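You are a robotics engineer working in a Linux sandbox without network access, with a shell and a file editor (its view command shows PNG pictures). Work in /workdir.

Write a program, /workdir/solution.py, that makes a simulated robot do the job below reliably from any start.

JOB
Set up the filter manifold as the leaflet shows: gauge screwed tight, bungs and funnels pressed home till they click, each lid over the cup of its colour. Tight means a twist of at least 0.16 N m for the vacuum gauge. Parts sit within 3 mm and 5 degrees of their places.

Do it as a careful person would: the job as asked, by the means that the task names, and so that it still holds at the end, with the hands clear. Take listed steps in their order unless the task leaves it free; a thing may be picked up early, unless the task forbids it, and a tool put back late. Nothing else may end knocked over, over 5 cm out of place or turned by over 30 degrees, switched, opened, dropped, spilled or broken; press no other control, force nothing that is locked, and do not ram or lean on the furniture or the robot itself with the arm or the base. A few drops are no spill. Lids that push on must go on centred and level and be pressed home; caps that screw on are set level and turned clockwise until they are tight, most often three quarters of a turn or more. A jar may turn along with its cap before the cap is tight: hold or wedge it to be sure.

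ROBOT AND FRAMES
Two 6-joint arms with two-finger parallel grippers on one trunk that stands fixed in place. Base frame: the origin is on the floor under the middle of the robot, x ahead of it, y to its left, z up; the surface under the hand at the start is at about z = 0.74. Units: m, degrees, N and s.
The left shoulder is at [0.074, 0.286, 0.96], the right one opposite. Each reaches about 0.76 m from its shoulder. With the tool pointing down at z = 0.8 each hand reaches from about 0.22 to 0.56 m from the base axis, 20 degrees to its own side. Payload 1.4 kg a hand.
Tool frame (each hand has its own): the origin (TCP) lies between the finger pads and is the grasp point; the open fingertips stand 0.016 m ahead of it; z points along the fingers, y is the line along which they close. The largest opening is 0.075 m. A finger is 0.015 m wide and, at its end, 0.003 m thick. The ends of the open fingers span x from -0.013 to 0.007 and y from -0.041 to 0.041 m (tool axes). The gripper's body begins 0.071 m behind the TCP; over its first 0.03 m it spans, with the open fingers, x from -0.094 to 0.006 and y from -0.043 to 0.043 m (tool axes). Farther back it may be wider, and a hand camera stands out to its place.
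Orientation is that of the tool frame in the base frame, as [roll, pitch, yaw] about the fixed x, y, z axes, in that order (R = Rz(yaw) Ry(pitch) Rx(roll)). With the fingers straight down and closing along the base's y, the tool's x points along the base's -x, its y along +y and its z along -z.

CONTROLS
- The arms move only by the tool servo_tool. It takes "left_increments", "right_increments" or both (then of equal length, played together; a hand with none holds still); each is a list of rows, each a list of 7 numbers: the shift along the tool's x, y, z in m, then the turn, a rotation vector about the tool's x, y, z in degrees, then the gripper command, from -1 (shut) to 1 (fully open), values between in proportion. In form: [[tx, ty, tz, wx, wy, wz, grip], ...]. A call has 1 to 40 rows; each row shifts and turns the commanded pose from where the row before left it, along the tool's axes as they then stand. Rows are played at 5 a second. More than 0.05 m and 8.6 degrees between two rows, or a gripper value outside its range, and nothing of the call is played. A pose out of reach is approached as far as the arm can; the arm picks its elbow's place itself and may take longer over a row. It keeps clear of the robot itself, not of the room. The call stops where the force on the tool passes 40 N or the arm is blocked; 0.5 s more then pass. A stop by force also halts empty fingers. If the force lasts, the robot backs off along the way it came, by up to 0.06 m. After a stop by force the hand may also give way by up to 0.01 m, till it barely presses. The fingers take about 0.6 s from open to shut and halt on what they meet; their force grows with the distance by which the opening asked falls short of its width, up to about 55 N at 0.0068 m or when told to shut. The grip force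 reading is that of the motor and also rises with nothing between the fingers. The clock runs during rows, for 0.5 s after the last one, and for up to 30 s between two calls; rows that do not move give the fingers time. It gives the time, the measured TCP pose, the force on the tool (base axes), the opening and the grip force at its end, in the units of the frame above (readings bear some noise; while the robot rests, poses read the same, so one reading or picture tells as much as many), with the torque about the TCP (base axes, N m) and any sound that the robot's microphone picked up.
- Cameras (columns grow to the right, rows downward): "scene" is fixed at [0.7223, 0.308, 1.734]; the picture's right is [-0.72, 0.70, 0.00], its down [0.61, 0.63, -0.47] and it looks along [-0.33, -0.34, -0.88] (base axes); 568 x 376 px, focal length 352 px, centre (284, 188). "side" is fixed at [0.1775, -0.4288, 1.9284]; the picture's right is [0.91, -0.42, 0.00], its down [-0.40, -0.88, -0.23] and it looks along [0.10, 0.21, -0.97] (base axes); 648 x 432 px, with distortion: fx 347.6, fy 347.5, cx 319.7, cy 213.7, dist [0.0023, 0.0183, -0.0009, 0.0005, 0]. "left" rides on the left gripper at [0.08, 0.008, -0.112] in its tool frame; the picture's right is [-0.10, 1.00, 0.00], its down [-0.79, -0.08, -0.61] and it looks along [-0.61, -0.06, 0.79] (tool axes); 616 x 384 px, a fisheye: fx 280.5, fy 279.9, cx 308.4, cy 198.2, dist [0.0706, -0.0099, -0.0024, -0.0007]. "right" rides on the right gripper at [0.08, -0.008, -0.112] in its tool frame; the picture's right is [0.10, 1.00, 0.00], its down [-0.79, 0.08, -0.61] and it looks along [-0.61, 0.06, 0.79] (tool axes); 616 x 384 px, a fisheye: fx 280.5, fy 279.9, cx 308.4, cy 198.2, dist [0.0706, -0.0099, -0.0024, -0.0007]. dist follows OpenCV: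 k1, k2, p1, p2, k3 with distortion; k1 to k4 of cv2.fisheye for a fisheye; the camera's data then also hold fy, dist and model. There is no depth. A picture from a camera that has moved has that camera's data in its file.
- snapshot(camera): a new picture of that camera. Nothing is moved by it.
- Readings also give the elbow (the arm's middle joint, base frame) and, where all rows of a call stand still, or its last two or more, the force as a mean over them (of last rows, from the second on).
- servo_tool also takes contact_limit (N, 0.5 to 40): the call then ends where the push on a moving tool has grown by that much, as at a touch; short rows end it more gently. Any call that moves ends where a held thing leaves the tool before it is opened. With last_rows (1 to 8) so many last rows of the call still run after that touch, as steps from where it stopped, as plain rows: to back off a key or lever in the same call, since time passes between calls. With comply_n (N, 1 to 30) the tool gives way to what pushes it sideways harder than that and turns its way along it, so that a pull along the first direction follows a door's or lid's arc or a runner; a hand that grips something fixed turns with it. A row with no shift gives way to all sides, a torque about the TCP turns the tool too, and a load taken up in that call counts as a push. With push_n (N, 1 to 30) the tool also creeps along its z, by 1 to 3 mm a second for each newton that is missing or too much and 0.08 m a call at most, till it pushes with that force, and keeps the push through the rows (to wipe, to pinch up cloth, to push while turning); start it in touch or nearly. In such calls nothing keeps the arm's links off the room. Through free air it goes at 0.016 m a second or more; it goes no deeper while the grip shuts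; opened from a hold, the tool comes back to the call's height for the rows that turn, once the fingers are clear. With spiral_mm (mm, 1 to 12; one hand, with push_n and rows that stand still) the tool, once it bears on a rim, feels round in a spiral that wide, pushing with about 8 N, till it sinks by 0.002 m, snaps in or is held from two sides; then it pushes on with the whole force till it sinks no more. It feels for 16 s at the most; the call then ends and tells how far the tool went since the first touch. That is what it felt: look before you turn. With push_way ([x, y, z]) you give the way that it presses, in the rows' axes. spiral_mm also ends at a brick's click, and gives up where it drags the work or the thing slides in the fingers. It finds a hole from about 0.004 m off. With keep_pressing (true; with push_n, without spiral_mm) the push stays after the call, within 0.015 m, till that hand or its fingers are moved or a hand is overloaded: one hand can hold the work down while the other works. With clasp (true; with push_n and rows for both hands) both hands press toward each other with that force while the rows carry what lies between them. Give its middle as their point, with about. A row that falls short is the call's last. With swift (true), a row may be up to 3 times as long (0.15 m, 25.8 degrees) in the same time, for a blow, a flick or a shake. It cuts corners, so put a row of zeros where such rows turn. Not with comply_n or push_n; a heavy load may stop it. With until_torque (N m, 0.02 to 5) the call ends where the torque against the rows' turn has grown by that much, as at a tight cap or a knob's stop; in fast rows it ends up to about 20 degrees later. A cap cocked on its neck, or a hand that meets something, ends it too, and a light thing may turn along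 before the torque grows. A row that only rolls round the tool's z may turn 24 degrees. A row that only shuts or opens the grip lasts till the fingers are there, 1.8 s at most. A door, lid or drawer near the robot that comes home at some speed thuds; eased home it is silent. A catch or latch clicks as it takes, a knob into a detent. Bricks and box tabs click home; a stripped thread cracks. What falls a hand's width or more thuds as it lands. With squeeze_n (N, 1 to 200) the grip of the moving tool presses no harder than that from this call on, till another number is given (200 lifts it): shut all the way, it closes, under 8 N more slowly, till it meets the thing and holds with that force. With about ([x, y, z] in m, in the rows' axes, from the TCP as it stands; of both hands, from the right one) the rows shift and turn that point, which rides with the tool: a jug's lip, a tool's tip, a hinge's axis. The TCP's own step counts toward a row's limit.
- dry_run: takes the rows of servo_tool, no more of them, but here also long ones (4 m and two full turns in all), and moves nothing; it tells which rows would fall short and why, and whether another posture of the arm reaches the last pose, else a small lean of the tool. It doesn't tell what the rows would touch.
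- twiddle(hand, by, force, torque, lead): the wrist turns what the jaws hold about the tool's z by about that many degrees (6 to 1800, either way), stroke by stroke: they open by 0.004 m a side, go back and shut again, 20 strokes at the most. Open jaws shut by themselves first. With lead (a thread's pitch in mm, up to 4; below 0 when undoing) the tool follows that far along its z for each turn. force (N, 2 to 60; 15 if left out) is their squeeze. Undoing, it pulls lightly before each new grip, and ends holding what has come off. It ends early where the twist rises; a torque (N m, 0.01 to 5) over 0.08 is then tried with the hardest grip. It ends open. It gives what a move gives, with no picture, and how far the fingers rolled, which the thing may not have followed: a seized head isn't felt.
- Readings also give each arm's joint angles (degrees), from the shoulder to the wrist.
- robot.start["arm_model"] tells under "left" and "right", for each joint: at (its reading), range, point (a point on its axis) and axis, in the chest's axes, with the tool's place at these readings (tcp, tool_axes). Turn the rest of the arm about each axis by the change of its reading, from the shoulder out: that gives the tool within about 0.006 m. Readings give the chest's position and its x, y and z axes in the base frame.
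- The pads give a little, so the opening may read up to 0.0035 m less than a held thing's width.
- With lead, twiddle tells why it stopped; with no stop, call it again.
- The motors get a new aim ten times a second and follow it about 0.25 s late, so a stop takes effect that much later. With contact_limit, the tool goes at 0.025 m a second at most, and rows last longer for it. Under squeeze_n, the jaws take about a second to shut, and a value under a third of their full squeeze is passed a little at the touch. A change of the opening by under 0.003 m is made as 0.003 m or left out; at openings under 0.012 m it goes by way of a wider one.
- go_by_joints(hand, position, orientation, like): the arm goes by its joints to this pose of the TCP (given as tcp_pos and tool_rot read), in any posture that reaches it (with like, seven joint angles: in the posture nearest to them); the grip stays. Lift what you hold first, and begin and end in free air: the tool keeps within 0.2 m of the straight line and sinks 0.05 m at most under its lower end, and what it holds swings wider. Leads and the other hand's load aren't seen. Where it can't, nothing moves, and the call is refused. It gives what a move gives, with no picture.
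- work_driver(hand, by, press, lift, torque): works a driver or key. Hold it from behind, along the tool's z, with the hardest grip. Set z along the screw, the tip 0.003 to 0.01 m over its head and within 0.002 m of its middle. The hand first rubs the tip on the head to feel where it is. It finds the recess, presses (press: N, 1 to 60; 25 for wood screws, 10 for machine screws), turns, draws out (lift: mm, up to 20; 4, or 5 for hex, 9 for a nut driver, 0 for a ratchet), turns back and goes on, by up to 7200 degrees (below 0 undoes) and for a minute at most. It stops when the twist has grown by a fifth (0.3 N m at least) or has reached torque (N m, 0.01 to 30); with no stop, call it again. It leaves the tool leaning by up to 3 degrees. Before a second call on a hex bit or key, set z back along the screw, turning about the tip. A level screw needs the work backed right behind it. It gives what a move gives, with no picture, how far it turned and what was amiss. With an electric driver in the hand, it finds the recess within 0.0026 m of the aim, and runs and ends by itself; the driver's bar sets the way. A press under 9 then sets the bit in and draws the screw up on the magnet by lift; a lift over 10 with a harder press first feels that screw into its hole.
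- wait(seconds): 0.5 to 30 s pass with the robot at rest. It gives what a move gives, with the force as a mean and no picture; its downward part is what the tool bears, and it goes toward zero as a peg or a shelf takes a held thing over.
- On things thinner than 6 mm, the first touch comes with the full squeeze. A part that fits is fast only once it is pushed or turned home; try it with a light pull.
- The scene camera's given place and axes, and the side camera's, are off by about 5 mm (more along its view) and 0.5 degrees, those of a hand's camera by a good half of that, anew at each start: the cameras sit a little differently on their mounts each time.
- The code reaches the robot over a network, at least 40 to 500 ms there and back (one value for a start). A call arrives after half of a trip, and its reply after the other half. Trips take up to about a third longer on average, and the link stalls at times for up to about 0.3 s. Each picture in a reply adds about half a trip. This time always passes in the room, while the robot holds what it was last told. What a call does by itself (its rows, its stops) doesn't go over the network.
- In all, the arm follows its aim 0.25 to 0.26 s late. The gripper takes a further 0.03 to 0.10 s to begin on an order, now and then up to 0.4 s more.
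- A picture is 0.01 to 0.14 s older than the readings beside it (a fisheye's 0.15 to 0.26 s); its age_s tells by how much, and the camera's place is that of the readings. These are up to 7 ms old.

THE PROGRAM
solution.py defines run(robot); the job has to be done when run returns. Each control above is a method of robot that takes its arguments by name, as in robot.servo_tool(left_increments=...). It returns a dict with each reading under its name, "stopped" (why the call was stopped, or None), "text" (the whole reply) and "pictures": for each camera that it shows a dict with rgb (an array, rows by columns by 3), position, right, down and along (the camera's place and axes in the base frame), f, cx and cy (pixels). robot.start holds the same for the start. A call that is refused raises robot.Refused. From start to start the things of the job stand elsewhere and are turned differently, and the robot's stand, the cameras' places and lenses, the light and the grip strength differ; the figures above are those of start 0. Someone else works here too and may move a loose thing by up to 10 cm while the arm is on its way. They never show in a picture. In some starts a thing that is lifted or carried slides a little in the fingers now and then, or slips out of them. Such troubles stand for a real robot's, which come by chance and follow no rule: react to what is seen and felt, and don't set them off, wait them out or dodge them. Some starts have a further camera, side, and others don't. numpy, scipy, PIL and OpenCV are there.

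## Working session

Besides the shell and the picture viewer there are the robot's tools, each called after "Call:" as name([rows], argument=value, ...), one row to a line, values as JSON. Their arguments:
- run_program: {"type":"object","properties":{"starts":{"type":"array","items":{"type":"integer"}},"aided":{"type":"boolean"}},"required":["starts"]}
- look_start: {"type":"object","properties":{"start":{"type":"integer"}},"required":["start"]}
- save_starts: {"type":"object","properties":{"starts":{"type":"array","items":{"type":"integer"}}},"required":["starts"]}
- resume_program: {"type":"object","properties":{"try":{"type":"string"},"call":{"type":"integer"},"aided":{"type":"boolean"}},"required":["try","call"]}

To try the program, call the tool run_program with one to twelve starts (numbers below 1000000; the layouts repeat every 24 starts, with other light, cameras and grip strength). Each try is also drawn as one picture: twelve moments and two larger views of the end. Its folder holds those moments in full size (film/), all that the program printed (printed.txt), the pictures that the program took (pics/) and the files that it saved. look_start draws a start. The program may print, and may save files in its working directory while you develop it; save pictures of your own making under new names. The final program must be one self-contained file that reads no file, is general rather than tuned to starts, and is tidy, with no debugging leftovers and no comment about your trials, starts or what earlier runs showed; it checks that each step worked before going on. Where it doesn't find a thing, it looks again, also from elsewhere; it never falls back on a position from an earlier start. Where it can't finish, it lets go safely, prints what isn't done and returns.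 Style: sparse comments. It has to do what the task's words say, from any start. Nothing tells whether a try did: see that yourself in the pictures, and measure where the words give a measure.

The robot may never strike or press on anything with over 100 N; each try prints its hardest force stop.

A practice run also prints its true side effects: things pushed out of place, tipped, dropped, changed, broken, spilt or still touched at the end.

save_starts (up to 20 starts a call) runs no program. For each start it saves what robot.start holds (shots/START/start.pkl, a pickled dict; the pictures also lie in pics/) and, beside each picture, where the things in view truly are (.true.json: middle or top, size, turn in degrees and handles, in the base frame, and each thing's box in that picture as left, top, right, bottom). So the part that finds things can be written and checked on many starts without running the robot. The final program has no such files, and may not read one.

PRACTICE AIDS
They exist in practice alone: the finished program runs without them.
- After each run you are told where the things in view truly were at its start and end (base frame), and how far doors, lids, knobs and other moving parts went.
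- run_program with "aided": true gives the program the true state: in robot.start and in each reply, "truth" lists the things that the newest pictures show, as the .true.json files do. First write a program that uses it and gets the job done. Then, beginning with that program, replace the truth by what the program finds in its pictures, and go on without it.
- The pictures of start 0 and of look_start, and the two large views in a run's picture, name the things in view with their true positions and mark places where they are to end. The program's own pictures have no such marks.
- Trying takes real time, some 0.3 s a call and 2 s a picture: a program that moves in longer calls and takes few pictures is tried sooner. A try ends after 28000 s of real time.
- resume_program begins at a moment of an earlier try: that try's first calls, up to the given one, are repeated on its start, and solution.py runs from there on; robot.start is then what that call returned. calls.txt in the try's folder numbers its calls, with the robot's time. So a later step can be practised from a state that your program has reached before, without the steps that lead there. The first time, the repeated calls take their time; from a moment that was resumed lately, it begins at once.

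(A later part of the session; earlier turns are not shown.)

```bash
cd /workdir && cat src/h_work.py
```

```text
# ---------------------------------------------------------------- the job

# Viewpoints round each shoulder: bearing, radius, height, and the tool's yaw and pitch.
SURVEY = {
    "left": ((10, 0.26, 0.95, 0, -5), (8, 0.47, 0.94, -10, 12), (-14, 0.52, 0.97, 0, 24), (-10, 0.40, 0.94, -75, 5),
             (-35, 0.50, 0.93, 10, 55), (-38, 0.49, 0.96, 0, 18), (-55, 0.42, 0.94, 70, 8), (-30, 0.35, 0.95, 0, 0),
             (-50, 0.25, 0.96, 0, -3)),
    "right": ((45, 0.25, 0.96, 0, -3), (42, 0.40, 0.94, -70, 5), (25, 0.50, 0.97, 0, 22), (10, 0.36, 0.95, 0, 0),
              (0, 0.48, 0.93, 0, 55), (-2, 0.50, 0.97, 0, 22), (-24, 0.56, 0.96, 0, 26), (-35, 0.44, 0.93, 75, 5),
              (-47, 0.54, 0.97, 0, 25), (-28, 0.35, 0.95, 0, 0), (-60, 0.35, 0.97, 0, 3), (-15, 0.23, 0.96, 0, -3))}
SOFT, GENTLE, FIRM = 12, 20, 40
TIGHT = 0.3
# The greatest lean of the tool at which a part is pressed home without a new grasp.
STEEP_ENOUGH = {"bung": 33, "funnel": 25}
PATIENCE = 12


def posture(arm, bearing, radius, z, yaw, pitch):
    return arm.ik(flat(shoulder(arm.hand)) + turn(2, bearing) @ [radius, 0, z], tool(bearing + yaw, pitch))[0]


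def parked(arm):
    return posture(arm, 49 * SIDE[arm.hand], 0.27, 1.02, 0, 14)


def rise(kind):
    return (SEATS[kind][2] - SEATS[kind][0]) / 1000


class Job:
    """One arm works at a time while the other stays parked."""

    def __init__(self, robot):
        self.arms = [Arm(robot, hand) for hand in SIDE]
        self.arm, self.bench = self.arms[-1], None
        self.setbacks, self.dice = 0, np.random.default_rng(0)

    def survey(self):
        views = []
        self.arm.follow([parked(self.arm)])
        for swerve in (0, 8):
            for arm in self.arms:
                for bearing, *rest in SURVEY[arm.hand]:
                    arm.follow([posture(arm, bearing + swerve, *rest)])
                    views.append(arm.snapshot())
                arm.follow([parked(arm)])
            landmarks = calibrate(self.arms, views)
            manifold = find_manifold(views)
            if manifold:
                return Bench(views, landmarks, manifold)
        raise Trouble("the manifold was not found")

    def use(self, arm):
        if arm is not self.arm:
            self.travel(parked(self.arm))
            self.arm = arm

    def travel(self, goal):
        self.arm.follow(find_path(self.arm, goal, self.bench.bodies), 0.03 if self.arm.held else 0.04)

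    def choose(self, costs):
        """The easiest grasp, by preference for the arm in use; after setbacks others get their turn."""
        if np.isinf(costs.min()):
            raise Trouble("no room for the hand")
        change = [[0.2 * (arm is not self.arm)] for arm in self.arms]
        return np.argmin(costs + change + 0.4 * max(self.setbacks - 1, 0) * self.dice.exponential(size=costs.shape))

    def search(self):
        """Looks over the bench until nothing is missing, beginning near the hand."""
        bench, here, views = self.bench, self.arm.pose[0], []
        points = [(arm, posture(arm, bearing + 3 * (self.setbacks % 3 - 1), *rest))
                  for arm in self.arms for bearing, *rest in SURVEY[arm.hand]]
        for arm, q in sorted(points, key=lambda s: norm(s[0].fk(s[1])[0] - here) + 0.2 * (s[0] is not self.arm)):
            self.use(arm)
            arm.grip = 1
            postures = raised(arm, q)
            self.travel(postures[np.argmax(np.minimum(slack(arm, postures, bench.bodies), 0.028))])
            views.append(arm.look())
            bench.review(views[-1])
            if len(views) > 1:
                bench.find_again(views)
            if not bench.astray and not bench.missing():
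                return

    def approach(self, arm, gap, p, R, body, find):
        """Brings the hand to a planned pose, which follows the body as each new view finds it."""
        self.use(arm)
        arm.grip = 2 * gap / OPEN - 1
        way = way_out(p, R)
        self.travel(arm.reach(p + HOVER * way, R))
        for lift, within in ((0.025, 0.003), (0, 0.001)):
            seen = find(arm.look())
            if norm(seen.middle - body.middle) > 0.015:
                raise Trouble(f"a {body.kind} has moved")
            swing = align(flat(body.axis), flat(seen.axis)) if abs(body.axis[2]) < 0.9 else np.eye(3)
            arm.settle(seen.middle + swing @ (p - body.middle) + lift * way, swing @ R, within)

    def grasp(self, arm, width, p, R, body, find, squeeze):
        self.approach(arm, opening(width), p, R, body, find)
        seen = find(arm.look())
        arm.set_gap(0, squeeze_n=squeeze)
        if abs(arm.gap - width) > 0.005:
            arm.set_gap(0)
        if not -0.008 < arm.gap - width < 0.005:
            arm.set_gap(opening(width))
            raise Trouble(f"the fingers missed a {body.kind}")
        return seen

    def let_go(self):
        arm = self.arm
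        if arm.held and arm.gap > EMPTY:
            arm.lower(2.5, 0.3)
        self.withdraw()

    def withdraw(self):
        arm = self.arm
        arm.held = None
        arm.set_gap(opening(arm.gap))
        p, R = arm.pose
        arm.line(p + np.clip((1.04 - p[2]), 0, HOVER) * way_out(p, R), step=0.015)

    def loose_finder(self, part):
        def find(view):
            seen = self.bench.refit(view, part)
            if seen.quality < AGREEING:
                self.bench.loose.remove(part)
                raise Trouble(f"a {part.kind} is not where it was")
            part.p, part.R = seen.p, seen.R
            if norm(self.arm.pose[0] - part.middle) > 0.05 and self.bench.review(view):
                raise Trouble("something nearby has moved")
            return seen

        return find

    def seated_finder(self, place):
        def find(view):
            part, slot, _ = self.bench.inspect(view, place)
            if not part or norm(flat(part.p - slot.p)) > 0.014:
                self.bench.reopen(place, part)
            return slot if part.kind in ("gauge", "disc") else part

        return find

    def pick(self, part, arm, width, p, R):
        squeeze = SOFT if part.kind == "bung" else GENTLE
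        seen = self.grasp(arm, width, p, R, part.at(part.p), self.loose_finder(part), squeeze)
        p, R = arm.pose
        seen.move(R[:, 1] * ((p - seen.middle) @ R[:, 1]))
        fit([arm.look()], [seen], (), [2, 2, 0, 1, 1, 3], pivot=p)
        self.bench.loose.remove(part)
        arm.hold(seen)
        arm.heard = ""
        arm.line(p + HOVER * way_out(p, R), step=0.015)

    def drag(self, part):
        arm, p, R, shift = find_drag(self.arms, part, without(self.bench.bodies, part))
        self.approach(arm, 0, p + 0.005 * Z, R, part.at(part.p), self.loose_finder(part))
        arm.lower(3, 0.02)
        arm.line(arm.pose[0] + shift, step=0.004, **arm.pressing(4))
        part.move(shift)
        self.withdraw()

    def set_down(self, target, R):
        arm = self.arm
        way = way_out(*arm.bringing(target, R, 0))
        self.travel(arm.reach(*arm.bringing(target, R, HOVER * way)))
        arm.check_load(arm.look())
        arm.settle(*arm.bringing(target, R, 0.008 * way), 0.002)
        arm.lower(2.5, 0.014)
        self.bench.loose.append(target.at(arm.load.p))
        self.withdraw()

    def insert(self, place, R):
        arm, kind = self.arm, place[0]
        home, entered, _ = np.divide(SEATS[kind], 1000)
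        self.travel(arm.reach(*arm.bringing(self.bench.slot(*place), R, (rise(kind) + 0.035) * Z)))
        view = arm.look()
        slot = self.bench.sight(view, place, [arm.check_load(view)])
        # A single view is least sure of the distance, so a part that rides on the rim is tried nearer and farther.
        frame = turn(2, heading(slot.p - view.p))
        for offset in ((0, 0), (2.5, 0), (-2.5, 0), (0, 2), (0, -2), (5, 0), (-5, 0)):
            arm.line(*arm.bringing(slot, R, (rise(kind) + 0.012) * Z), 0.01)
            view = arm.look()
            slot = self.bench.sight(view, place, [arm.load if kind == "disc" else arm.check_load(view)])
            arm.settle(*arm.bringing(slot, R, frame @ [*offset, 4] / 1000 + rise(kind) * Z))
            bearing = arm.lower(7 if kind == "bung" else 3.5, rise(kind) + 0.011)
            if "snap" in arm.heard or bearing and arm.load.p[2] - slot.p[2] < entered - home:
                self.bench.seated.append(place)
                return
            if not bearing:
                break
        raise Trouble(f"a {kind} would not go in")

    def click(self):
        self.arm.set_gap(0, squeeze_n=FIRM)
        for force in (10, 18, 25, 30):
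            if "snap" not in self.arm.heard:
                self.arm.press(force, 1.2)

    def carry(self, start, stop, place=None):
        choice = self.choose(start.costs + stop.costs)
        arm, _, _, R = stop.hold(choice)
        self.pick(start.body, *start.hold(choice))
        try:
            if not place:
                return self.set_down(stop.body, R)
            self.insert(place, R)
        except Trouble:
            if arm.held:
                arm.set_gap(0)
            if arm.held and arm.gap > EMPTY:
                arm.line(arm.pose[0] + 0.04 * Z)
                self.set_down(start.body, start.hold(choice)[3])
            raise
        if angle(R[:, 2], -Z) < STEEP_ENOUGH.get(place[0], -1):
            self.click()
        if "snap" in arm.heard and place[0] in STEEP_ENOUGH:
            self.bench.done.append(place)
        self.withdraw()

    def hold_at(self, place):
        stop = Stop(self.arms, self.bench.slot(*place), self.bench.neighbours(place), 0.003)
        return *stop.hold(self.choose(stop.costs)), stop.body

    def press_home(self, place):
        self.grasp(*self.hold_at(place), self.seated_finder(place), GENTLE)
        self.arm.heard = ""
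        self.click()
        self.withdraw()
        return "snap" in self.arm.heard

    def screw(self, place):
        gauge = self.bench.slot(*place)
        width, grip_at = GRIPS["gauge"][0][0] / 1000, 0.031 * Z
        arm, frames = longest_stroke(self.arms, gauge, grip_at, opening(width), self.bench.neighbours(place))
        p = grip_at + self.grasp(arm, width, gauge.p + grip_at, frames[0], gauge, self.seated_finder(place), FIRM).p
        stroke, stops = arm.ik(p + 0 * frames[:, 0], frames)[0], 0
        for _ in range(int(2600 / (STROKE_STEP * len(frames))) + 2):
            stops = stops + 1 if arm.follow(stroke[1:], until_torque=TIGHT, **arm.pressing(3)) else 0
            if stops == 2:
                break
            arm.set_gap(opening(width))
            arm.follow(stroke[norm(stroke - arm.joints).argmin()::-1])
            arm.settle(p, frames[0], 0.0012)
            arm.set_gap(0)
        self.withdraw()
        return stops == 2

    def centre(self, place):
        """Nips a disc across the line that it was last held along, which brings it off its support's rim."""
        disc, held_along = self.bench.slot(*place), self.arm.pose[1][:, 1]
        arm, frames = longest_stroke(self.arms, disc, 0.0245 * Z, 0.066, self.bench.neighbours(place))
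        R = frames[np.argmin(np.maximum(abs(frames[:, :, 1] @ held_along), 0.1))]
        self.approach(arm, 0.066, disc.p + 0.0245 * Z, R, disc, self.seated_finder(place))
        for gap in (0.05, 0.0395):
            arm.set_gap(gap)
        self.withdraw()
        return True

    def secure(self, place):
        """Finishes a part that has been set at its place, and checks how it sits."""
        finish = {"gauge": self.screw, "bung": self.press_home, "disc": self.centre, "funnel": self.press_home}
        fast = place[0] not in finish or finish[place[0]](place)
        if norm(self.arm.pose[0] - self.bench.slot(*place).middle) > 0.12:
            arm, _, p, R, _ = self.hold_at(place)
            self.use(arm)
            self.travel(arm.reach(p + HOVER * Z, R))
        part, _, straight = self.bench.inspect(self.arm.look(), place)
        if not straight and not (fast and place[0] in ("gauge", "bung", "funnel")):
            self.bench.reopen(place, part)
        if not fast:
            raise Trouble(f"a {place[0]} did not come home")
        self.bench.done.append(place)

    def start_of(self, part):
        return Stop(self.arms, part, without(self.bench.bodies, part))

    def goal_of(self, place):
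        return Stop(self.arms, self.bench.slot(*place), self.bench.clear_of(place), rise(place[0]) + 0.005)

    def shift_aside(self, part):
        goal = self.goal_of(self.bench.open_places(part.kind)[0])
        cost, route = find_route(self.bench, self.start_of(part), goal, direct=False)
        if np.isfinite(cost):
            self.carry(*route[:2])
        return np.isfinite(cost)

    def make_room(self):
        """Moves a part out of a spot that the growing stacks would shut off; tells whether there was one."""
        bench, order = self.bench, list(SEATS)
        for part in around(bench.loose, bench.manifold.middle, 0.3):
            step = order.index(part.kind)
            later = [body for body in without(bench.loose, part) if order.index(body.kind) >= step]
            stacks = [bench.slot(*place) for place in PLACES if order.index(place[0]) <= step]
            then = Stop(self.arms, part, bench.fixed + [bench.manifold] + stacks + later).costs.min()
            if then > HOP and self.start_of(part).costs.min() + HOP < then and self.shift_aside(part):
                return True
        return False

    def bring(self, kind):
        """Takes the most awkward part of this kind to its place, or a step nearer."""
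        goals = {place: self.goal_of(place) for place in self.bench.open_places(kind)}
        starts = [self.start_of(part) for part in self.bench.loose if part.kind == kind]
        if not starts:
            raise Trouble(f"a {kind} was not found")
        for start in sorted(starts, key=lambda stop: (stop.body.p[2] < TABLE + 0.05, -stop.costs.min())):
            place = min((place for place in goals if goals[place].body.colour == start.body.colour),
                        key=lambda place: best_route(start, [], goals[place])[0] - 2 * min(goals[place].costs.min(), 9))
            cost, route = find_route(self.bench, start, goals[place])
            if np.isfinite(cost):
                return self.carry(*route[:2], place if len(route) == 2 else None)
        part = starts[self.setbacks % len(starts)].body
        if not any(map(self.shift_aside, around(without(self.bench.loose, part), part.middle, 0.08))):
            if kind != "disc":
                raise Trouble(f"a {kind} is out of reach")
            self.drag(part)

    def step(self, kind, first):
        """Does the next thing for the parts of this kind; tells whether room may still have to be made."""
        bench = self.bench
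        if bench.astray or any(name == kind or self.setbacks == 1 for name, _ in bench.missing()):
            self.search()
        waiting = without(bench.seated, *bench.done)
        if waiting:
            self.secure(waiting[0])
        elif first and self.make_room():
            return True
        else:
            self.bring(kind)
        return False

    def undone(self):
        return [place for place in PLACES if not self.bench or place not in self.bench.done]

    def work(self):
        self.bench = self.survey()
        for kind, index in PLACES:
            left, first, self.setbacks = len(self.undone()), index == 0, 0
            for _ in range(2 * PATIENCE):
                try:
                    first = self.step(kind, first)
                except Trouble:
                    self.setbacks += 1
                    if self.setbacks == PATIENCE:
                        raise
                    with contextlib.suppress(Trouble):
                        self.let_go()
                if len(self.undone()) < left:
                    break
            else:
                raise Trouble(f"no headway with a {kind}")


def run(robot):
    job = Job(robot)
    try:
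        job.work()
    except Trouble as trouble:
        names = [kind if kind == "gauge" else f"{kind} over the {COLOURS[index]} cup" for kind, index in job.undone()]
        print(f"Gave up: {trouble}. Not done: {', '.join(names)}.")
        with contextlib.suppress(Trouble):
            job.let_go()
    if job.bench:
        with contextlib.suppress(Trouble):
            job.travel(parked(job.arm))
```

```bash
cd /workdir && cat src/a_geom.py src/b_body.py
```

```text
"""Sets up the filter manifold: gauge, bungs, supports, discs, funnels, lids."""
import contextlib

import cv2
import numpy as np
import scipy.sparse as sparse
from scipy.sparse.csgraph import connected_components, dijkstra
from scipy.spatial import ConvexHull
from scipy.spatial.transform import Rotation

TABLE = 0.74
X, Y, Z = np.eye(3)
SIDE = {"left": 1, "right": -1}
OPEN = 0.075


# ---------------------------------------------------------------- geometry

def norm(v):
    return np.linalg.norm(v, axis=-1)


def unit(v):
    return v / (norm(v)[..., None] + 1e-12)


def flat(v):
    return np.asarray(v) * [1, 1, 0]


def spin(vector):
    return Rotation.from_rotvec(vector).as_matrix()


def rotvec(matrix):
    return Rotation.from_matrix(matrix).as_rotvec()


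def turn(axis, degrees):
    """Rotation about coordinate axis 0, 1 or 2, for any array of angles."""
    a = np.radians(degrees)
    i, j = (axis + 1) % 3, (axis + 2) % 3
    R = np.zeros(np.shape(a) + (3, 3))
    R[..., axis, axis] = 1
    R[..., i, i] = R[..., j, j] = np.cos(a)
    R[..., j, i] = np.sin(a)
    R[..., i, j] = -R[..., j, i]
    return R


def skew(v):
    return np.cross(np.eye(3), np.asarray(v)[..., None, :])


def angle(a, b):
    return np.degrees(np.arctan2(norm(np.cross(a, b)), np.sum(a * b, -1)))


def heading(v):
    return np.degrees(np.arctan2(v[..., 1], v[..., 0]))


def align(a, b):
    """The least rotation that takes direction a to b."""
    return spin(unit(np.cross(a, b)) * np.radians(angle(a, b)))


def tool(yaw, pitch):
    """Fingers down, leaning by pitch toward yaw; the camera trails behind."""
    return turn(2, yaw) @ turn(1, 180 - np.asarray(pitch))


# ---------------------------------------------------------------- kinematics

UPPER, FORE, FORE_BEND = 0.264, np.hypot(0.245, 0.06), np.arctan2(0.06, 0.245)
WRIST, TCP_OFFSET = 0.074, np.array([0.044, 0, 0.1663])
LOW = np.array([-148, -88, 2, -88, 2, -118])
HIGH = np.array([173, 118, 175, 88, 178, 118])


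def shoulder(hand):
    return np.array([0.06, 0.3 * SIDE[hand], 0.96])


def chain(hand, q):
    """Tool pose, then a point on each joint's axis and these axes."""
    s = SIDE[hand]
    base = turn(2, -s * q[..., 0])
    out, across = base[..., 0], base[..., 1]
    slope = q[..., 1] + q[..., 2] - 90
    upper, fore = np.radians(q[..., 1, None]), np.radians(slope[..., None]) - FORE_BEND
    wrist = base @ turn(1, slope + q[..., 3])
    R = wrist @ turn(2, s * (q[..., 4] - 90)) @ turn(0, -s * q[..., 5]) @ turn(1, 90)
    p1 = shoulder(hand) + 0.02 * out
    p2 = p1 + UPPER * (np.sin(upper) * out + np.cos(upper) * Z)
    p3 = p2 + FORE * (np.cos(fore) * out - np.sin(fore) * Z)
    p4 = p3 + WRIST * wrist[..., 0]
    points = np.stack([p1 - 0.02 * out, p1, p2, p3, p4, p4], -2)
    axes = np.stack([-s * base[..., 2], across, across, across, s * wrist[..., 2], -s * R[..., 2]], -2)
    return p4 + R @ TCP_OFFSET, R, points, axes


def ik(hand, p, R, zero=0.0):
    """Joint angles and their margin to the limits in degrees (below 0: out of reach)."""
    s = SIDE[hand]
    w = p - R @ TCP_OFFSET - shoulder(hand)
    yaw = np.arctan2(w[..., 1], w[..., 0])
    across = np.cos(yaw)[..., None] * R[..., 1, :] - np.sin(yaw)[..., None] * R[..., 0, :]
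    pitch = np.arctan2(-R[..., 2, 2], np.cos(yaw) * R[..., 0, 2] + np.sin(yaw) * R[..., 1, 2])
    pitch = np.where(pitch < -np.pi / 2, pitch + 2 * np.pi, pitch)
    r = np.hypot(w[..., 0], w[..., 1]) - 0.02 - WRIST * np.cos(pitch)
    z = w[..., 2] + WRIST * np.sin(pitch)
    stretch = (r * r + z * z - UPPER ** 2 - FORE ** 2) / (2 * UPPER * FORE)
    bend = np.arccos(np.clip(stretch, -1, 1))
    lean = np.arctan2(r, z) - np.arctan2(FORE * np.sin(bend), UPPER + FORE * np.cos(bend))
    elbow = bend + FORE_BEND
    q = np.degrees(np.stack([-s * yaw, lean, elbow, pitch - lean - elbow + np.pi / 2,
                             np.pi / 2 + s * np.arcsin(np.clip(across[..., 2], -1, 1)),
                             -s * np.arctan2(across[..., 0], across[..., 1])], -1))
    margin = np.minimum(np.minimum(q - zero - LOW, HIGH + zero - q).min(-1), np.degrees(bend) / 2 - 4)
    return q, np.where(stretch > 1, 100 * (1 - stretch), margin)


# ---------------------------------------------------------------- shapes

class Shape:
    """Tubes (x, inner radius, outer radius, foot, top) and convex blocks, in mm.

    Rings (x, radius, z), walls (x, radius, foot, top) and lines are the edges that a picture shows.
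    Paints (name, x, radius, z) are rings of one colour; the name None stands for the part's own colour.
    """

    def __init__(self, tubes=(), rings=(), walls=(), blocks=(), lines=(), paints=()):
        self.tubes = np.reshape(tubes, (-1, 5)) / 1000
        self.rings = np.reshape(rings, (-1, 3)) / 1000
        self.walls = np.reshape(walls, (-1, 4)) / 1000
        hulls = [ConvexHull(np.array(block) / 1000) for block in blocks]
        self.blocks = [np.unique(hull.equations.round(6), axis=0) for hull in hulls]
        points, tangents = [np.zeros((0, 3))], [np.zeros((0, 3))]
        for a, b in np.reshape(lines, (-1, 2, 3)) / 1000:
            shares = np.linspace(0.12, 0.88, int(np.clip(norm(b - a) / 0.006, 4, 12)))[:, None]
            points.append(a + shares * (b - a))
            tangents.append(np.tile(unit(b - a), (len(shares), 1)))
        for x, r, z in self.rings:
            spokes = turn(2, np.arange(0, 360, 7.5 if r > 0.012 else 18))
            points.append([x, 0, z] + r * spokes[..., 0])
            tangents.append(spokes[..., 1])
        self.points, self.tangents = np.concatenate(points), np.concatenate(tangents)
        spokes = turn(2, np.arange(0, 360, 15))[..., 0]
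        self.paints = {name: np.concatenate([[x, 0, z] + r * spokes for n, x, r, z in paints if n == name]) / 1000
                       for name, *_ in paints}
        self.corners = np.concatenate([[x, 0, z] + r * spokes for x, _, r, *ends in self.tubes for z in ends]
                                      + [hull.points[hull.vertices] for hull in hulls])
        self.height = self.corners[:, 2].max()
        self.middle = (self.corners.min(0) + self.corners.max(0)) / 2
        self.size = norm(self.corners - self.middle).max()


def creases(*blocks):
    lines = []
    for hull in map(ConvexHull, blocks):
        lines += [hull.points[np.delete(hull.simplices[i], k)] for i, near in enumerate(hull.neighbors)
                  for k, j in enumerate(near) if i < j and hull.equations[i, :3] @ hull.equations[j, :3] < 0.99]
    return lines


def box(xs, ys, zs):
    return [(x, y, z) for x in xs for y in ys for z in zs]


def prism(xs, half_profile):
    return [(x, s * y, z) for x in xs for y, z in half_profile for s in (-1, 1)]


COLOURS = ("red", "green", "blue")
CUPS, PORT = (-130.5, -40.5, 49.5), 124.5
PLATES = [prism(xs, [(55, 1), (55, 11.5), (18, 48)]) for xs in ((-181.5, -169.5), (148.5, 160.5))]
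PIPES = [prism((-170, 149), [(5.5, 19), (13, 26.5), (13, 37.5), (5.5, 45)]), box((160, 181.5), (-5, 5), (27, 37))]
RACK = [box((-101, 101), (-16, 16), (2, 31)), box((-115, 115), (-18, 18), (0, 3))]
SHAPES = {
    "manifold": Shape(
        tubes=[(x, *tube) for x in CUPS for tube in ((15.7, 19, 46, 80), (0, 19, 46, 60))]
        + [(PORT, 0, 3.7, 40, 70), (PORT, 0, 8, 36, 58)],
        rings=[(x, r, z) for x in CUPS for r, z in ((19.1, 46.2), (19.1, 60), (19, 80), (15.7, 80))],
        walls=[(x, 19, *ends) for x in CUPS for ends in ((46, 60), (60, 80))],
        blocks=PLATES + PIPES, lines=creases(*PLATES),
        paints=[(colour, x, r, z) for colour, x in zip(COLOURS, CUPS) for r, z in ((19, 53), (10, 60))]),
    "rack": Shape(
        blocks=RACK, lines=creases(RACK[0]), rings=[(x, 6.5, 31) for x in (-85, 0, 85)],
        paints=[("slate", x, 10, 31) for x in (-85, -40, 40, 85)]),
    "gauge": Shape(
        tubes=[(0, 4, 10, 0, 18), (0, 0, 24, 17, 37)],
        rings=[(0, 10, 0), (0, 24, 17), (0, 24, 36.7), (0, 22, 37)],
        walls=[(0, 10, 0, 17), (0, 24, 17, 37)],
        paints=[("black", 0, 24, 26), ("black", 0, 18, 17), ("white", 0, 14, 37)]),
    "bung": Shape(
        tubes=[(0, 7.5, 13.6, 0, 17), (0, 7.5, 19, 16, 28)],
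        rings=[(0, 13.6, 0.5), (0, 18.9, 15.8), (0, 19, 28), (0, 7.5, 28)],
        walls=[(0, 14, 0, 16), (0, 19, 16, 28)],
        paints=[("brown", 0, 14, 28), ("brown", 0, 19, 22), ("brown", 0, 13.6, 8)]),
    "support": Shape(
        tubes=[(0, 0, 5.5, 0, 30), (0, 0, 12, 26, 33), (0, 0, 19, 32, 38), (0, 0, 27, 37, 49),
               (0, 21.3, 23.6, 48, 56)],
        rings=[(0, 5.2, 0), (0, 26.8, 37), (0, 27, 49), (0, 23.5, 56), (0, 21.4, 56), (0, 21.2, 51.2)],
        walls=[(0, 5.2, 0, 22), (0, 27, 37, 49)],
        paints=[("cream", 0, 14, 51), ("cream", 0, 27, 43), ("cream", 0, 19, 33)]),
    "disc": Shape(
        tubes=[(0, 0, 20, 0, 10)], rings=[(0, 20, 1), (0, 20, 9.7)], walls=[(0, 20, 0, 10)],
        paints=[("speckled", 0, 7, 10), ("speckled", 0, 15, 10)]),
    "funnel": Shape(
        tubes=[(0, 25.5, 27.7, 0, 75)],
        rings=[(0, 27.5, 0), (0, 25.5, 0), (0, 27.5, 16), (0, 27.6, 75)],
        walls=[(0, 27.6, 0, 16), (0, 27.6, 16, 75)],
        paints=[("black", 0, 27.7, 8), ("black", 0, 25.5, 8), ("amber", 0, 27.7, 40), ("amber", 0, 27.7, 65)]),
    "lid": Shape(
        tubes=[(0, 0, 22, 0, 9), (0, 0, 29, 7.7, 10), (0, 0, 7, 9, 17), (0, 0, 8.8, 16, 28)],
        rings=[(0, 22, 0), (0, 29, 7.7), (0, 29, 10), (0, 8.6, 16), (0, 8.6, 28)],
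        walls=[(0, 22, 0, 8), (0, 8.7, 16, 28)],
        paints=[(None, 0, 25, 10), (None, 0, 14, 10), (None, 0, 16, 0)]),
}


# A finger's sections: z, least and greatest x, thickness.
FINGER = np.array([(-64, -95, 2, 19), (-45, -66, 9, 19), (-15, -32, 8.5, 7), (3, -15, 8, 4.3), (16, -3, 6, 2.5)])
FINGERTIP = np.array([0.0015, 0, 0.016])
PALM = box((-100, 7), (-56, 56), (-86, -63))


def finger_blocks(gap):
    sections = [box((low, high), (500 * gap, 500 * gap + thickness), [z]) for z, low, high, thickness in FINGER]
    return [np.vstack(part) * [1, s, 1] for s in (-1, 1) for part in (sections[:3], sections[2:])]


def gripper(gap):
    """The fingers and the palm in the tool frame."""
    lines = np.array([[(7.4, 2.2, 14), (8.2, 6.6, -14.7)], [(8.2, 6.6, -14.7), (9.1, 16.2, -40)],
                      [(-2.6, 0, 15), (-14.3, 0, 3)], [(-14.3, 0, 3), (-29.4, 0, -20)],
                      [(7.4, 0.6, 13), (7.4, 1.8, 13)]]) + [0, 500 * gap, 0]
    return Shape(blocks=finger_blocks(gap) + [PALM], lines=[lines, lines * [1, -1, 1]])


class Body:
    """A shape at a pose; a round part's origin is the middle of its foot."""

    def __init__(self, kind, p, R, colour=None, shape=None):
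        self.kind, self.p, self.R, self.colour = kind, np.array(p, float), np.array(R, float), colour
        self.shape = shape or SHAPES[kind]
        self.quality = 0.0

    def at(self, p, R=None):
        return Body(self.kind, p, self.R if R is None else R, self.colour, self.shape)

    def tilted(self, axis, degrees):
        body = self.at(self.p)
        body.move(0, spin(axis * np.radians(degrees)), self.middle)
        return body

    @property
    def axis(self):
        return self.R[:, 2]

    @property
    def middle(self):
        return self.p + self.R @ self.shape.middle

    @property
    def top(self):
        return self.p + self.axis * self.shape.height

    @property
    def corners(self):
        return self.p + self.shape.corners @ self.R.T

    def move(self, shift, rotation=np.eye(3), pivot=0.0):
        self.p, self.R = rotation @ (self.p - pivot) + pivot + shift, rotation @ self.R

    def edges(self, eye):
        shape, eye = self.shape, (eye - self.p) @ self.R
        points, tangents = [shape.points], [shape.tangents]
        for x, r, foot, top in shape.walls:
            away = flat(eye - x * X)
            if norm(away) > 1.05 * r:
                spread = np.degrees(np.arccos(r / norm(away)))
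                heights = foot + (top - foot) * np.linspace(0.15, 0.85, 12 if top - foot > 0.03 else 4)
                for spoke in turn(2, heading(away) + np.array([-spread, spread]))[..., 0]:
                    points.append(x * X + r * spoke + heights[:, None] * Z)
                    tangents.append(np.tile(Z, (len(heights), 1)))
        return np.concatenate(points) @ self.R.T + self.p, np.concatenate(tangents) @ self.R.T

    def hides(self, points, eye, grow):
        """Which points the body, grown by some margin, hides from the eye."""
        start = (points - self.p) @ self.R
        way = (eye - points) @ self.R
        way[np.abs(way) < 1e-9] = 1e-9
        hidden = np.zeros(len(points), bool)
        if not np.any(norm(np.cross(self.shape.middle - start, unit(way))) < self.shape.size + 0.002):
            return hidden
        for x, inner, outer, foot, top in self.shape.tubes:
            ends = (np.array([[foot - grow], [top + grow]]) - start[:, 2]) / way[:, 2]
            first, last = np.maximum(ends.min(0), 0), np.minimum(ends.max(0), 1)
            s, w = start[:, :2] - [x, 0], way[:, :2]
            nearest = np.clip(-np.sum(s * w, 1) / np.sum(w * w, 1), first, last)
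            radii = norm(s + np.array([nearest, first, last])[..., None] * w)
            hidden |= (first < last) & (radii[0] < outer + grow) & (radii.max(0) > inner - grow)
        for planes in self.shape.blocks:
            rate = way @ planes[:, :3].T + 1e-12
            cross = (grow - start @ planes[:, :3].T - planes[:, 3]) / rate
            hidden |= np.where(rate < 0, cross, 0).max(1) < np.where(rate > 0, cross, 1).min(1)
        return hidden

    def distance(self, points):
        local = (points - self.p) @ self.R
        least = np.full(local.shape[:-1], np.inf)
        for x, inner, outer, foot, top in self.shape.tubes:
            r = np.hypot(local[..., 0] - x, local[..., 1])
            side = np.maximum(r - outer, inner - r) if inner else r - outer
            end = np.maximum(foot - local[..., 2], local[..., 2] - top)
            outside = np.hypot(np.maximum(side, 0), np.maximum(end, 0))
            least = np.minimum(least, outside + np.minimum(np.maximum(side, end), 0))
        for planes in self.shape.blocks:
            least = np.minimum(least, np.max(local @ planes[:, :3].T + planes[:, 3], -1))
        return least
```

```bash
cd /workdir && cat src/c_view.py src/d_arm.py
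```

```text
# ---------------------------------------------------------------- pictures and outline fitting

LENS_RIM = 62
PAINTS = ("red", "green", "blue", "brown", "amber", "cream", "black", "white", "speckled", "slate", "dial")
ON_TABLE = [10, 10, 0, 0, 0, 10]
DEPTHS = (0, -0.007, 0.007)
LIKELY, AGREEING, CERTAIN = 0.27, 0.33, 0.45


class View:
    """A picture with its camera's pose and lens."""

    def __init__(self, picture):
        self.rgb = np.asarray(picture["rgb"], np.uint8)
        self.p = np.array(picture["position"], float)
        u, _, v = np.linalg.svd(np.array([picture[k] for k in ("right", "down", "along")]).T)
        self.R = u @ v
        self.focal = np.array([picture["f"], picture.get("fy", picture["f"])])
        self.centre = np.array([picture["cx"], picture["cy"]])
        self.dist = np.array(picture.get("dist", np.zeros(5)), float)
        self.fisheye = picture.get("model") == "fisheye"
        self.free = np.ones(self.rgb.shape[:2], np.uint8)
        self.noise = 0.5 + float(np.percentile(norm(slopes(self.rgb[:150, 100:-100])[0]), 30))
        self.paints = None

    def radius(self, theta):
        k = self.dist
        if self.fisheye:
            t = np.minimum(theta, 1.5) ** 2
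            return theta * (1 + t * (k[0] + t * (k[1] + t * (k[2] + t * k[3]))))
        r = np.tan(np.minimum(theta, 1.3))
        t = np.minimum(r, 1.3) ** 2
        return r * (1 + t * (k[0] + t * (k[1] + t * k[4])))

    def project(self, points):
        v = (points - self.p) @ self.R
        r = np.hypot(v[..., 0], v[..., 1]) + 1e-12
        return v[..., :2] * (self.radius(np.arctan2(r, v[..., 2])) / r)[..., None] * self.focal + self.centre

    def rays(self, pixels):
        xy = (pixels - self.centre) / self.focal
        table = np.linspace(0, 1.5, 600)
        theta = np.interp(norm(xy), self.radius(table), table)[..., None]
        return np.concatenate([unit(xy) * np.sin(theta), np.cos(theta)], -1) @ self.R.T

    def shows(self, points):
        return sample(self.free, self.project(points), cv2.INTER_NEAREST) > 0

    def cover(self, body):
        """Marks what the body hides as not shown."""
        height, width = self.free.shape
        pixels = np.stack(np.meshgrid(np.arange(2, width, 4), np.arange(2, height, 4)), -1) - 0.5
        rays = self.rays(pixels)
        hidden = body.hides(self.p + rays.reshape(-1, 3), self.p, 0.0012).reshape(pixels.shape[:2])
        hidden |= angle(rays, self.R[:, 2]) > LENS_RIM
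        self.free = (cv2.resize(hidden.astype(np.float32), (width, height)) < 0.3).astype(np.uint8)

    def painted(self, paint, points):
        if self.paints is None:
            self.paints = classify(self.rgb, self.arm.white)
        return sample(self.paints, self.project(points), cv2.INTER_NEAREST) >> PAINTS.index(paint) & 1

    def edge_strength(self, pixels, normals, grain, how):
        """Gradients across and along the edges, in units of the noise; bright grain is filled in first."""
        size = np.array(self.free.shape[::-1])
        low = np.clip(pixels.min((0, 1)) - 6 - grain, 0, size - 8).astype(int)
        high = np.clip(pixels.max((0, 1)) + 7 + grain, low + 8, size).astype(int)
        patch = self.rgb[low[1]:high[1], low[0]:high[0]]
        if grain:
            kernel = cv2.getStructuringElement(cv2.MORPH_ELLIPSE, (grain, grain))
            patch = cv2.morphologyEx(patch, cv2.MORPH_OPEN, kernel)
        gx, gy = (sample(g, pixels - low, how) for g in slopes(patch))
        nx, ny = (normals / self.noise).astype(np.float32).T[:, :, None, None]
        return [np.sqrt(np.einsum("ijk,ijk->ij", g, g)) for g in (gx * nx + gy * ny, gy * nx - gx * ny)]


def slopes(rgb):
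    """Gradients of brightness and of two colour differences."""
    mix = np.float32([[0.33, 0.34, 0.33], [0.8, -0.8, 0], [-0.5, -0.5, 1.0]])
    image = cv2.GaussianBlur(cv2.transform(rgb.astype(np.float32), mix), (0, 0), 0.7)
    return cv2.Scharr(image, -1, 1, 0, scale=1 / 32), cv2.Scharr(image, -1, 0, 1, scale=1 / 32)


def classify(rgb, table):
    """One bit for each of the paints, with the table's colour taken as white."""
    image = (rgb / table).astype(np.float32)
    hue, tint, light = cv2.split(cv2.cvtColor(cv2.GaussianBlur(image, (0, 0), 1), cv2.COLOR_RGB2HSV))

    def hued(low, high, least, most=1.0):
        return ((hue - low) % 360 < high - low) & (tint > least) & (tint <= most) & (light > 0.15)

    corners = cv2.cornerMinEigenVal(image.mean(2), 5) > 0.035 ** 2
    black, white = (light < 0.42) & (tint < 0.4), (light > 0.6) & (tint < 0.1)
    patches = cv2.connectedComponents(np.uint8(light > 0.75 * cv2.dilate(light, np.ones((7, 7)))), connectivity=4)[1]
    enclosed = (np.bincount(patches.ravel()) < 8000)[patches]
    masks = [hued(-18, 6.5, 0.3), hued(115, 165, 0.22), hued(203, 235, 0.36), hued(6.5, 21, 0.3), hued(22, 46, 0.3),
             hued(22, 65, 0.055, 0.22) & (light > 0.5), black, white, corners & (tint < 0.12) & (light > 0.25),
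             hued(190, 240, 0.07, 0.36) & (light < 0.9), black | white & enclosed]
    return sum(mask.astype(np.uint16) << bit for bit, mask in enumerate(masks))


def sample(image, pixels, how=cv2.INTER_LINEAR):
    shape = pixels.shape[:-1] + image.shape[2:]
    if pixels.size == 0:
        return np.zeros(shape, image.dtype)
    table = pixels.astype(np.float32).reshape(len(pixels) if pixels.ndim > 2 else 1, -1, 2)
    return cv2.remap(image, table, None, how).reshape(shape)


class Outline:
    """The edge points of some bodies that a view shows; they move as one rigid thing."""

    def __init__(self, view, bodies, others=(), solid=True):
        self.view = view
        points, tangents = (np.concatenate(a) for a in zip(*(b.edges(view.p) for b in bodies)))
        seen = np.ones(len(points), bool)
        for body in bodies if solid else ():
            seen[seen] = ~body.hides(points[seen], view.p, -0.0004)
        self.possible = max(seen.sum(), 1)
        seen[seen] = view.shows(points[seen])
        for body in others:
            seen[seen] = ~body.hides(points[seen], view.p, 0.0012)
        self.grain = 2 * round(0.85 / norm(view.p - bodies[0].p)) + 1 if bodies[0].kind == "disc" else 0
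        self.points, self.tangents = points[seen], tangents[seen]
        self.pixels = view.project(self.points)
        along = unit(view.project(self.points + 1e-4 * self.tangents) - self.pixels)
        self.normals = along[:, ::-1] * [1, -1]

    def scores(self, shifts):
        """How well the outline lies on edges after each shift in space."""
        pick = slice(None, None, len(self.points) // 130 + 1)
        pixels = self.view.project(self.points[pick, None] + shifts)
        across, along = self.view.edge_strength(pixels, self.normals[pick], self.grain, cv2.INTER_LINEAR)
        strength = np.maximum(across - along, 0)
        return np.mean(strength / (strength + 5), 0)

    def match(self, reach):
        """Offsets along the normals to the likeliest edges, with a weight for each."""
        steps = np.arange(-reach - 0.5, reach + 0.6, 0.5)
        pixels = self.pixels[:, None] + steps[:, None] * self.normals[:, None]
        across, along = self.view.edge_strength(pixels, self.normals, self.grain, cv2.INTER_CUBIC)
        before, here, after = across[:, :-2], across[:, 1:-1], across[:, 2:]
        strength = np.maximum(here - along[:, 1:-1] - 0.7, 0) * ((here > before) & (here >= after))
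        strength = strength / (strength + 3)
        best = np.argmax(strength * np.exp(-(steps[1:-1] / reach) ** 2), 1)
        a, b, c, weight = (v[np.arange(len(best)), best] for v in (before, here, after, strength))
        return steps[best + 1] + np.clip(0.25 * (c - a) / (2 * b - a - c + 1e-6), -0.25, 0.25), weight

    def jacobian(self, pivot):
        """Change of the offsets with a shift and with a turn about the pivot."""
        moved = self.view.project(self.points[:, None] + 1e-5 * np.eye(3)) - self.pixels[:, None]
        shift = np.einsum("nij,nj->ni", moved, self.normals) / 1e-5
        return np.concatenate([shift, np.cross(self.points - pivot, shift)], 1)

    def equations(self, reach):
        offsets, weights = self.match(reach)
        return offsets, weights / (1 + (2.5 * offsets / reach) ** 2)


def grid(reach, step):
    steps = np.arange(-round(reach / step), round(reach / step) + 1) * step
    return np.stack(np.meshgrid(steps, steps, [0.0]), -1).reshape(-1, 3)


def outlines(views, bodies, others=(), solid=True):
    found = [Outline(view, bodies, others, solid) for view in views]
    return [outline for outline in found if len(outline.points) > 12]


def agreement(views, bodies, others, shifts, solid=True):
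    """How well the bodies lie on edges after each of the shifts."""
    found = outlines(views, bodies, others, solid)
    shares = np.array([len(o.points) / o.possible for o in found])
    return shares @ np.reshape([o.scores(shifts) for o in found], (-1, len(shifts))) / (shares.sum() + 0.15)


def slide(views, bodies, others, shifts, solid=True):
    """Gives the bodies the best of the shifts and returns its score."""
    scores = agreement(views, bodies, others, shifts, solid)
    for body in bodies:
        body.move(shifts[np.argmax(scores - 1e-6 * norm(shifts))])
    return scores.max()


def fit(views, bodies, others, spread, frame=np.eye(3), pivot=None, solid=True, shifts=None):
    """Moves the bodies as one onto their edges and returns the share of edge points that agree.

    The spread tells how far they may be off: mm along the frame's axes, then degrees about them.
    """
    basis = np.kron(np.eye(2), frame) * np.multiply(spread, np.repeat([0.001, np.radians(1)], 3))
    pivot, start, quality = bodies[0].middle if pivot is None else pivot, bodies[0].p, 0.0
    if shifts is not None:
        slide(views, bodies, others, shifts, solid)
    pivot, total = pivot + bodies[0].p - start, np.linalg.pinv(basis)[:, :3] @ (bodies[0].p - start)
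    for reach in (3, 3, 2, 1.5, 1.5):
        found = outlines(views, bodies, others, solid)
        if not found:
            return 0.0
        offsets, weights = (np.concatenate(a) for a in zip(*(o.equations(reach) for o in found)))
        J = np.concatenate([o.jacobian(pivot) for o in found]) @ basis
        step = np.linalg.solve((J.T * weights) @ J + np.eye(6), (J.T * weights) @ offsets - total)
        total += step
        shift, rotation = (basis @ step).reshape(2, 3)
        for body in bodies:
            body.move(shift, spin(rotation), pivot)
        pivot = pivot + shift
        quality = np.mean((np.abs(offsets) < 0.9) & (weights > 0.12))
    return quality


def across(view, point, reach, depths):
    """Shifts that carry a point across the picture with little change of its height, at each depth."""
    ray = unit(point - view.p)
    plane = grid(reach, max(0.001, reach / 13)) @ align(Z, -ray * [1, 1, 4]).T
    return np.reshape(plane + np.outer(depths, ray)[:, None], (-1, 3))


def locate(view, guesses, others, reach, spread, frame=np.eye(3)):
    """The best fit that begins at one of the guesses, or a little nearer or farther; the first is favoured."""
    fits = []
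    for guess in guesses:
        for depth in DEPTHS:
            body = guess.at(guess.p)
            body.quality = fit([view], [body], others, spread, frame, shifts=across(view, body.middle, reach, [depth]))
            fits.append(body)
    return max(fits, key=lambda body: body.quality + 0.04 * (body is fits[0]))


# ---------------------------------------------------------------- arms

# How far the readings may be off: joint zeros and play (degrees), sag (degrees per m of lever),
# and the seats of the camera and of the shoulder (m, radians).
ZERO_SPREAD = np.array([0.6, 0.6, 0.6, 2.5, 2.5, 2.5])
PLAY_SPREAD = np.array([0.1, 0.05, 0.05, 0.12, 0.12, 0.12])
SAG, SAG_SPREAD = np.array([0, 0.5, 0.5, 5, 4, 0]), np.array([0, 0.8, 0.8, 2.5, 3, 0])
MOUNT_SPREAD = np.repeat([0.0003, 0.003], 3)
BASE_SPREAD = np.array([0.01, 0.007, 0.004, 0.005, 0.017, 0])
HAND_MASS_AT = np.array([-0.04, 0, -0.12])
EMPTY = 0.008


class Trouble(Exception):
    """A step did not go as planned."""


class Arm:
    """One arm; poses and joint angles are the true ones, with the readings' errors taken out."""

    def __init__(self, robot, hand):
        self.robot, self.hand = robot, hand
        self.reply = robot.start
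        self.grip = 2 * self.gap / OPEN - 1
        self.errors = np.zeros((4, 6))
        self.held = self.white = None
        self.heard = ""
        view = View(robot.snapshot(camera=hand)["pictures"][hand])
        p, R = self.read_pose()
        self.mount = (view.p - p) @ R, R.T @ view.R

    @property
    def gap(self):
        return self.reply[self.hand + "_finger_gap"]

    def read_pose(self):
        return (np.array(self.reply[self.hand + "_tcp_pos"]),
                Rotation.from_euler("xyz", self.reply[self.hand + "_tool_rot"], degrees=True).as_matrix())

    def read_joints(self):
        return ik(self.hand, *self.read_pose())[0]

    def levers(self, q):
        p, R, points, axes = chain(self.hand, q)
        return np.cross((p + R @ HAND_MASS_AT)[..., None, :] - points, axes)[..., 2]

    @property
    def zero(self):
        return ZERO_SPREAD * self.errors[0]

    def bias(self, q):
        return self.zero + (SAG + SAG_SPREAD * self.errors[1]) * self.levers(q)

    def base(self):
        shift, rotation = (BASE_SPREAD * self.errors[3]).reshape(2, 3)
        R = spin(rotation)
        return shoulder(self.hand) + shift - R @ shoulder(self.hand), R

    def chain(self, q):
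        shift, B = self.base()
        p, R, points, axes = chain(self.hand, q)
        return p @ B.T + shift, B @ R, points @ B.T + shift, axes @ B.T

    def fk(self, q):
        return self.chain(q)[:2]

    def ik(self, p, R):
        shift, B = self.base()
        return ik(self.hand, (p - shift) @ B, B.T @ R, self.zero)

    def reach(self, p, R):
        """Joint angles for a pose, with the tool leaning outward if it has to."""
        leans = spin(np.outer(np.radians(np.arange(45)), np.cross(unit(flat(p - shoulder(self.hand))), Z)))
        q, margin = self.ik(p, leans @ R)
        return q[np.argmax(np.minimum(margin, 0.8))]

    @property
    def joints(self):
        q = self.read_joints()
        return q + self.bias(q)

    @property
    def pose(self):
        return self.fk(self.joints)

    def place_view(self, view):
        """Sets the view's pose; returns its change with the arm's errors and with the view's joint play."""
        p, R, points, axes = self.chain(view.joints + self.bias(view.joints) + PLAY_SPREAD * view.play)
        shift, rotation = (MOUNT_SPREAD * self.errors[2]).reshape(2, 3)
        view.p, view.R = p + R @ (shift + spin(rotation) @ self.mount[0]), R @ spin(rotation) @ self.mount[1]
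        joint = np.radians(np.concatenate([np.cross(axes, view.p - points), axes], 1).T)
        mount = np.block([[R, -skew(view.p - p) @ R], [0 * R, R]])
        base = np.block([[np.eye(3), -skew(view.p - points[0])], [0 * R, np.eye(3)]])
        sag = joint * SAG_SPREAD * self.levers(view.joints)
        return np.hstack([joint * ZERO_SPREAD, sag, mount * MOUNT_SPREAD, base * BASE_SPREAD]), joint * PLAY_SPREAD

    def view_of(self, picture):
        view = View(picture)
        view.arm, view.joints, view.play = self, self.read_joints(), np.zeros(6)
        self.place_view(view)
        return view

    def snapshot(self):
        return self.view_of(self.robot.snapshot(camera=self.hand)["pictures"][self.hand])

    def look(self):
        view = self.snapshot()
        view.cover(Body("hand", *self.pose, shape=gripper(self.gap)))
        return view

    @property
    def load(self):
        p, R = self.pose
        return self.held.at(p + R @ self.held.p, R @ self.held.R)

    def hold(self, body):
        p, R = self.pose
        self.held = body.at((body.p - p) @ R, R.T @ body.R)

    def check_load(self, view):
        """Follows the held part if the view shows that it has slid in the fingers."""
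        if self.gap < EMPTY:
            raise Trouble(f"a {self.held.kind} has slipped out")
        load, R = self.load, self.pose[1]
        seen = locate(view, [load.tilted(R[:, 1], tilt) for tilt in (0, -9, 9)], (), 0.012, [4, 0.5, 4, 1, 3, 1], R)
        still = fit([view], [self.load], (), [0.2] * 6)
        if seen.quality > max(still + 0.15, AGREEING):
            if norm(seen.middle - load.middle) > 0.002 or angle(seen.axis, load.axis) > 2.5:
                self.hold(seen)
        return self.load

    def bringing(self, target, R, shift):
        """The tool pose, turned much like R, that puts the held part at a shift from the target."""
        R = align(R @ self.held.axis, target.axis) @ R
        return target.p + shift - R @ self.held.p, R

    def find_mount(self, views):
        """Places the camera on the hand by the outline of the open fingers."""
        fingers = Body("hand", np.zeros(3), np.eye(3), shape=gripper(OPEN))
        for view in views:
            view.p, view.R = self.mount
        slide(views, [fingers], (), grid(0.01, 0.0005) @ self.mount[1].T, solid=False)
        for _ in range(2):
            fit(views, [fingers], (), [2, 2, 2, 0.05, 0.05, 0.05], pivot=np.zeros(3), solid=False)
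        views[0].cover(fingers)
        self.mount = (self.mount[0] - fingers.p) @ fingers.R, fingers.R.T @ self.mount[1]
        for view in views:
            view.free = views[0].free
            self.place_view(view)

    def find_white(self, views):
        spots = grid(0.2, 0.01) * [1, 2, 0] + [0.45, -0.25, TABLE]
        self.white = np.median(np.concatenate([sample(v.rgb, v.project(spots[v.shows(spots)])) for v in views]), 0)

    def servo(self, rows, **options):
        """Plays the rows and tells whether the torque asked for ended them."""
        for first in range(0, len(rows), 40):
            chunk = [[*map(float, row), float(np.clip(self.grip, -1, 1))] for row in rows[first:first + 40]]
            try:
                self.reply = self.robot.servo_tool(**{self.hand + "_increments": chunk}, **options)
            except self.robot.Refused as refusal:
                raise Trouble(str(refusal)) from refusal
            self.heard += str(self.reply.get("heard") or "")
            stopped = self.reply["stopped"]
            if stopped and "torque grew" in stopped:
                return True
            if stopped:
                raise Trouble(stopped)
        return False

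    def set_gap(self, gap, **options):
        self.grip = 2 * gap / OPEN - 1
        self.servo(np.zeros((2, 6)), **options)

    def pressing(self, force):
        return {"push_n": force, "push_way": (-self.read_pose()[1][2]).tolist()}

    def press(self, force, seconds):
        self.servo(np.zeros((round(5 * seconds), 6)), **self.pressing(force))

    def follow(self, path, step=0.045, **options):
        """Goes through the joint angles of the path, by at most step a row."""
        knots = np.concatenate([[self.joints], path])
        fine = blend(knots, np.linspace(0, len(knots) - 1, 20 * len(knots)))
        p, R = self.fk(fine)
        twist = np.degrees(norm(rotvec(R[:-1].transpose(0, 2, 1) @ R[1:])))
        effort = np.cumsum(np.r_[0, np.maximum(norm(np.diff(p, axis=0)) / step, twist / 7.8) + 1e-9])
        q = blend(fine, np.interp(np.linspace(0, effort[-1], int(effort[-1]) + 2), effort, np.arange(len(fine))))
        p, R, _, _ = chain(self.hand, q - self.bias(q - self.bias(q)))
        rows = np.hstack([np.einsum("nji,nj->ni", R[:-1], np.diff(p, axis=0)),
                          np.degrees(rotvec(R[:-1].transpose(0, 2, 1) @ R[1:]))])
        return self.servo(np.vstack([rows, np.zeros(6)]), **options)

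    def line(self, p, R=None, step=0.02, **options):
        """Goes straight to a pose."""
        here, facing = self.pose
        shares = np.linspace(0, 1, 9)[1:, None]
        turns = spin(shares * rotvec(facing.T @ (facing if R is None else R)))
        return self.follow(list(map(self.reach, here + shares * (p - here), facing @ turns)), step, **options)

    def settle(self, p, R, within=0.0008):
        """Goes to a pose, then makes up for the joints' friction, which makes small moves overshoot."""
        R = self.fk(self.reach(p, R))[1]
        for _ in range(7):
            here, facing = self.pose
            if norm((p - here) * [1, 1, 0.6]) < within and norm(rotvec(facing.T @ R)) < 20 * within:
                break
            self.line(p - unit(p - here) * min(0.35 * norm(p - here), 0.001), R, 0.01)

    def lower(self, force, depth):
        """Sinks by at most this depth and tells whether the hand or its load came to bear on something."""
        floor, height = self.pose[0][2] - depth, np.inf
        while floor < self.pose[0][2] < height - 0.002:
            height = self.pose[0][2]
            self.press(force, 0.8)
        return self.pose[0][2] > floor


def blend(rows, at):
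    return np.stack([np.interp(at, np.arange(len(rows)), column) for column in np.transpose(rows)], -1)
```

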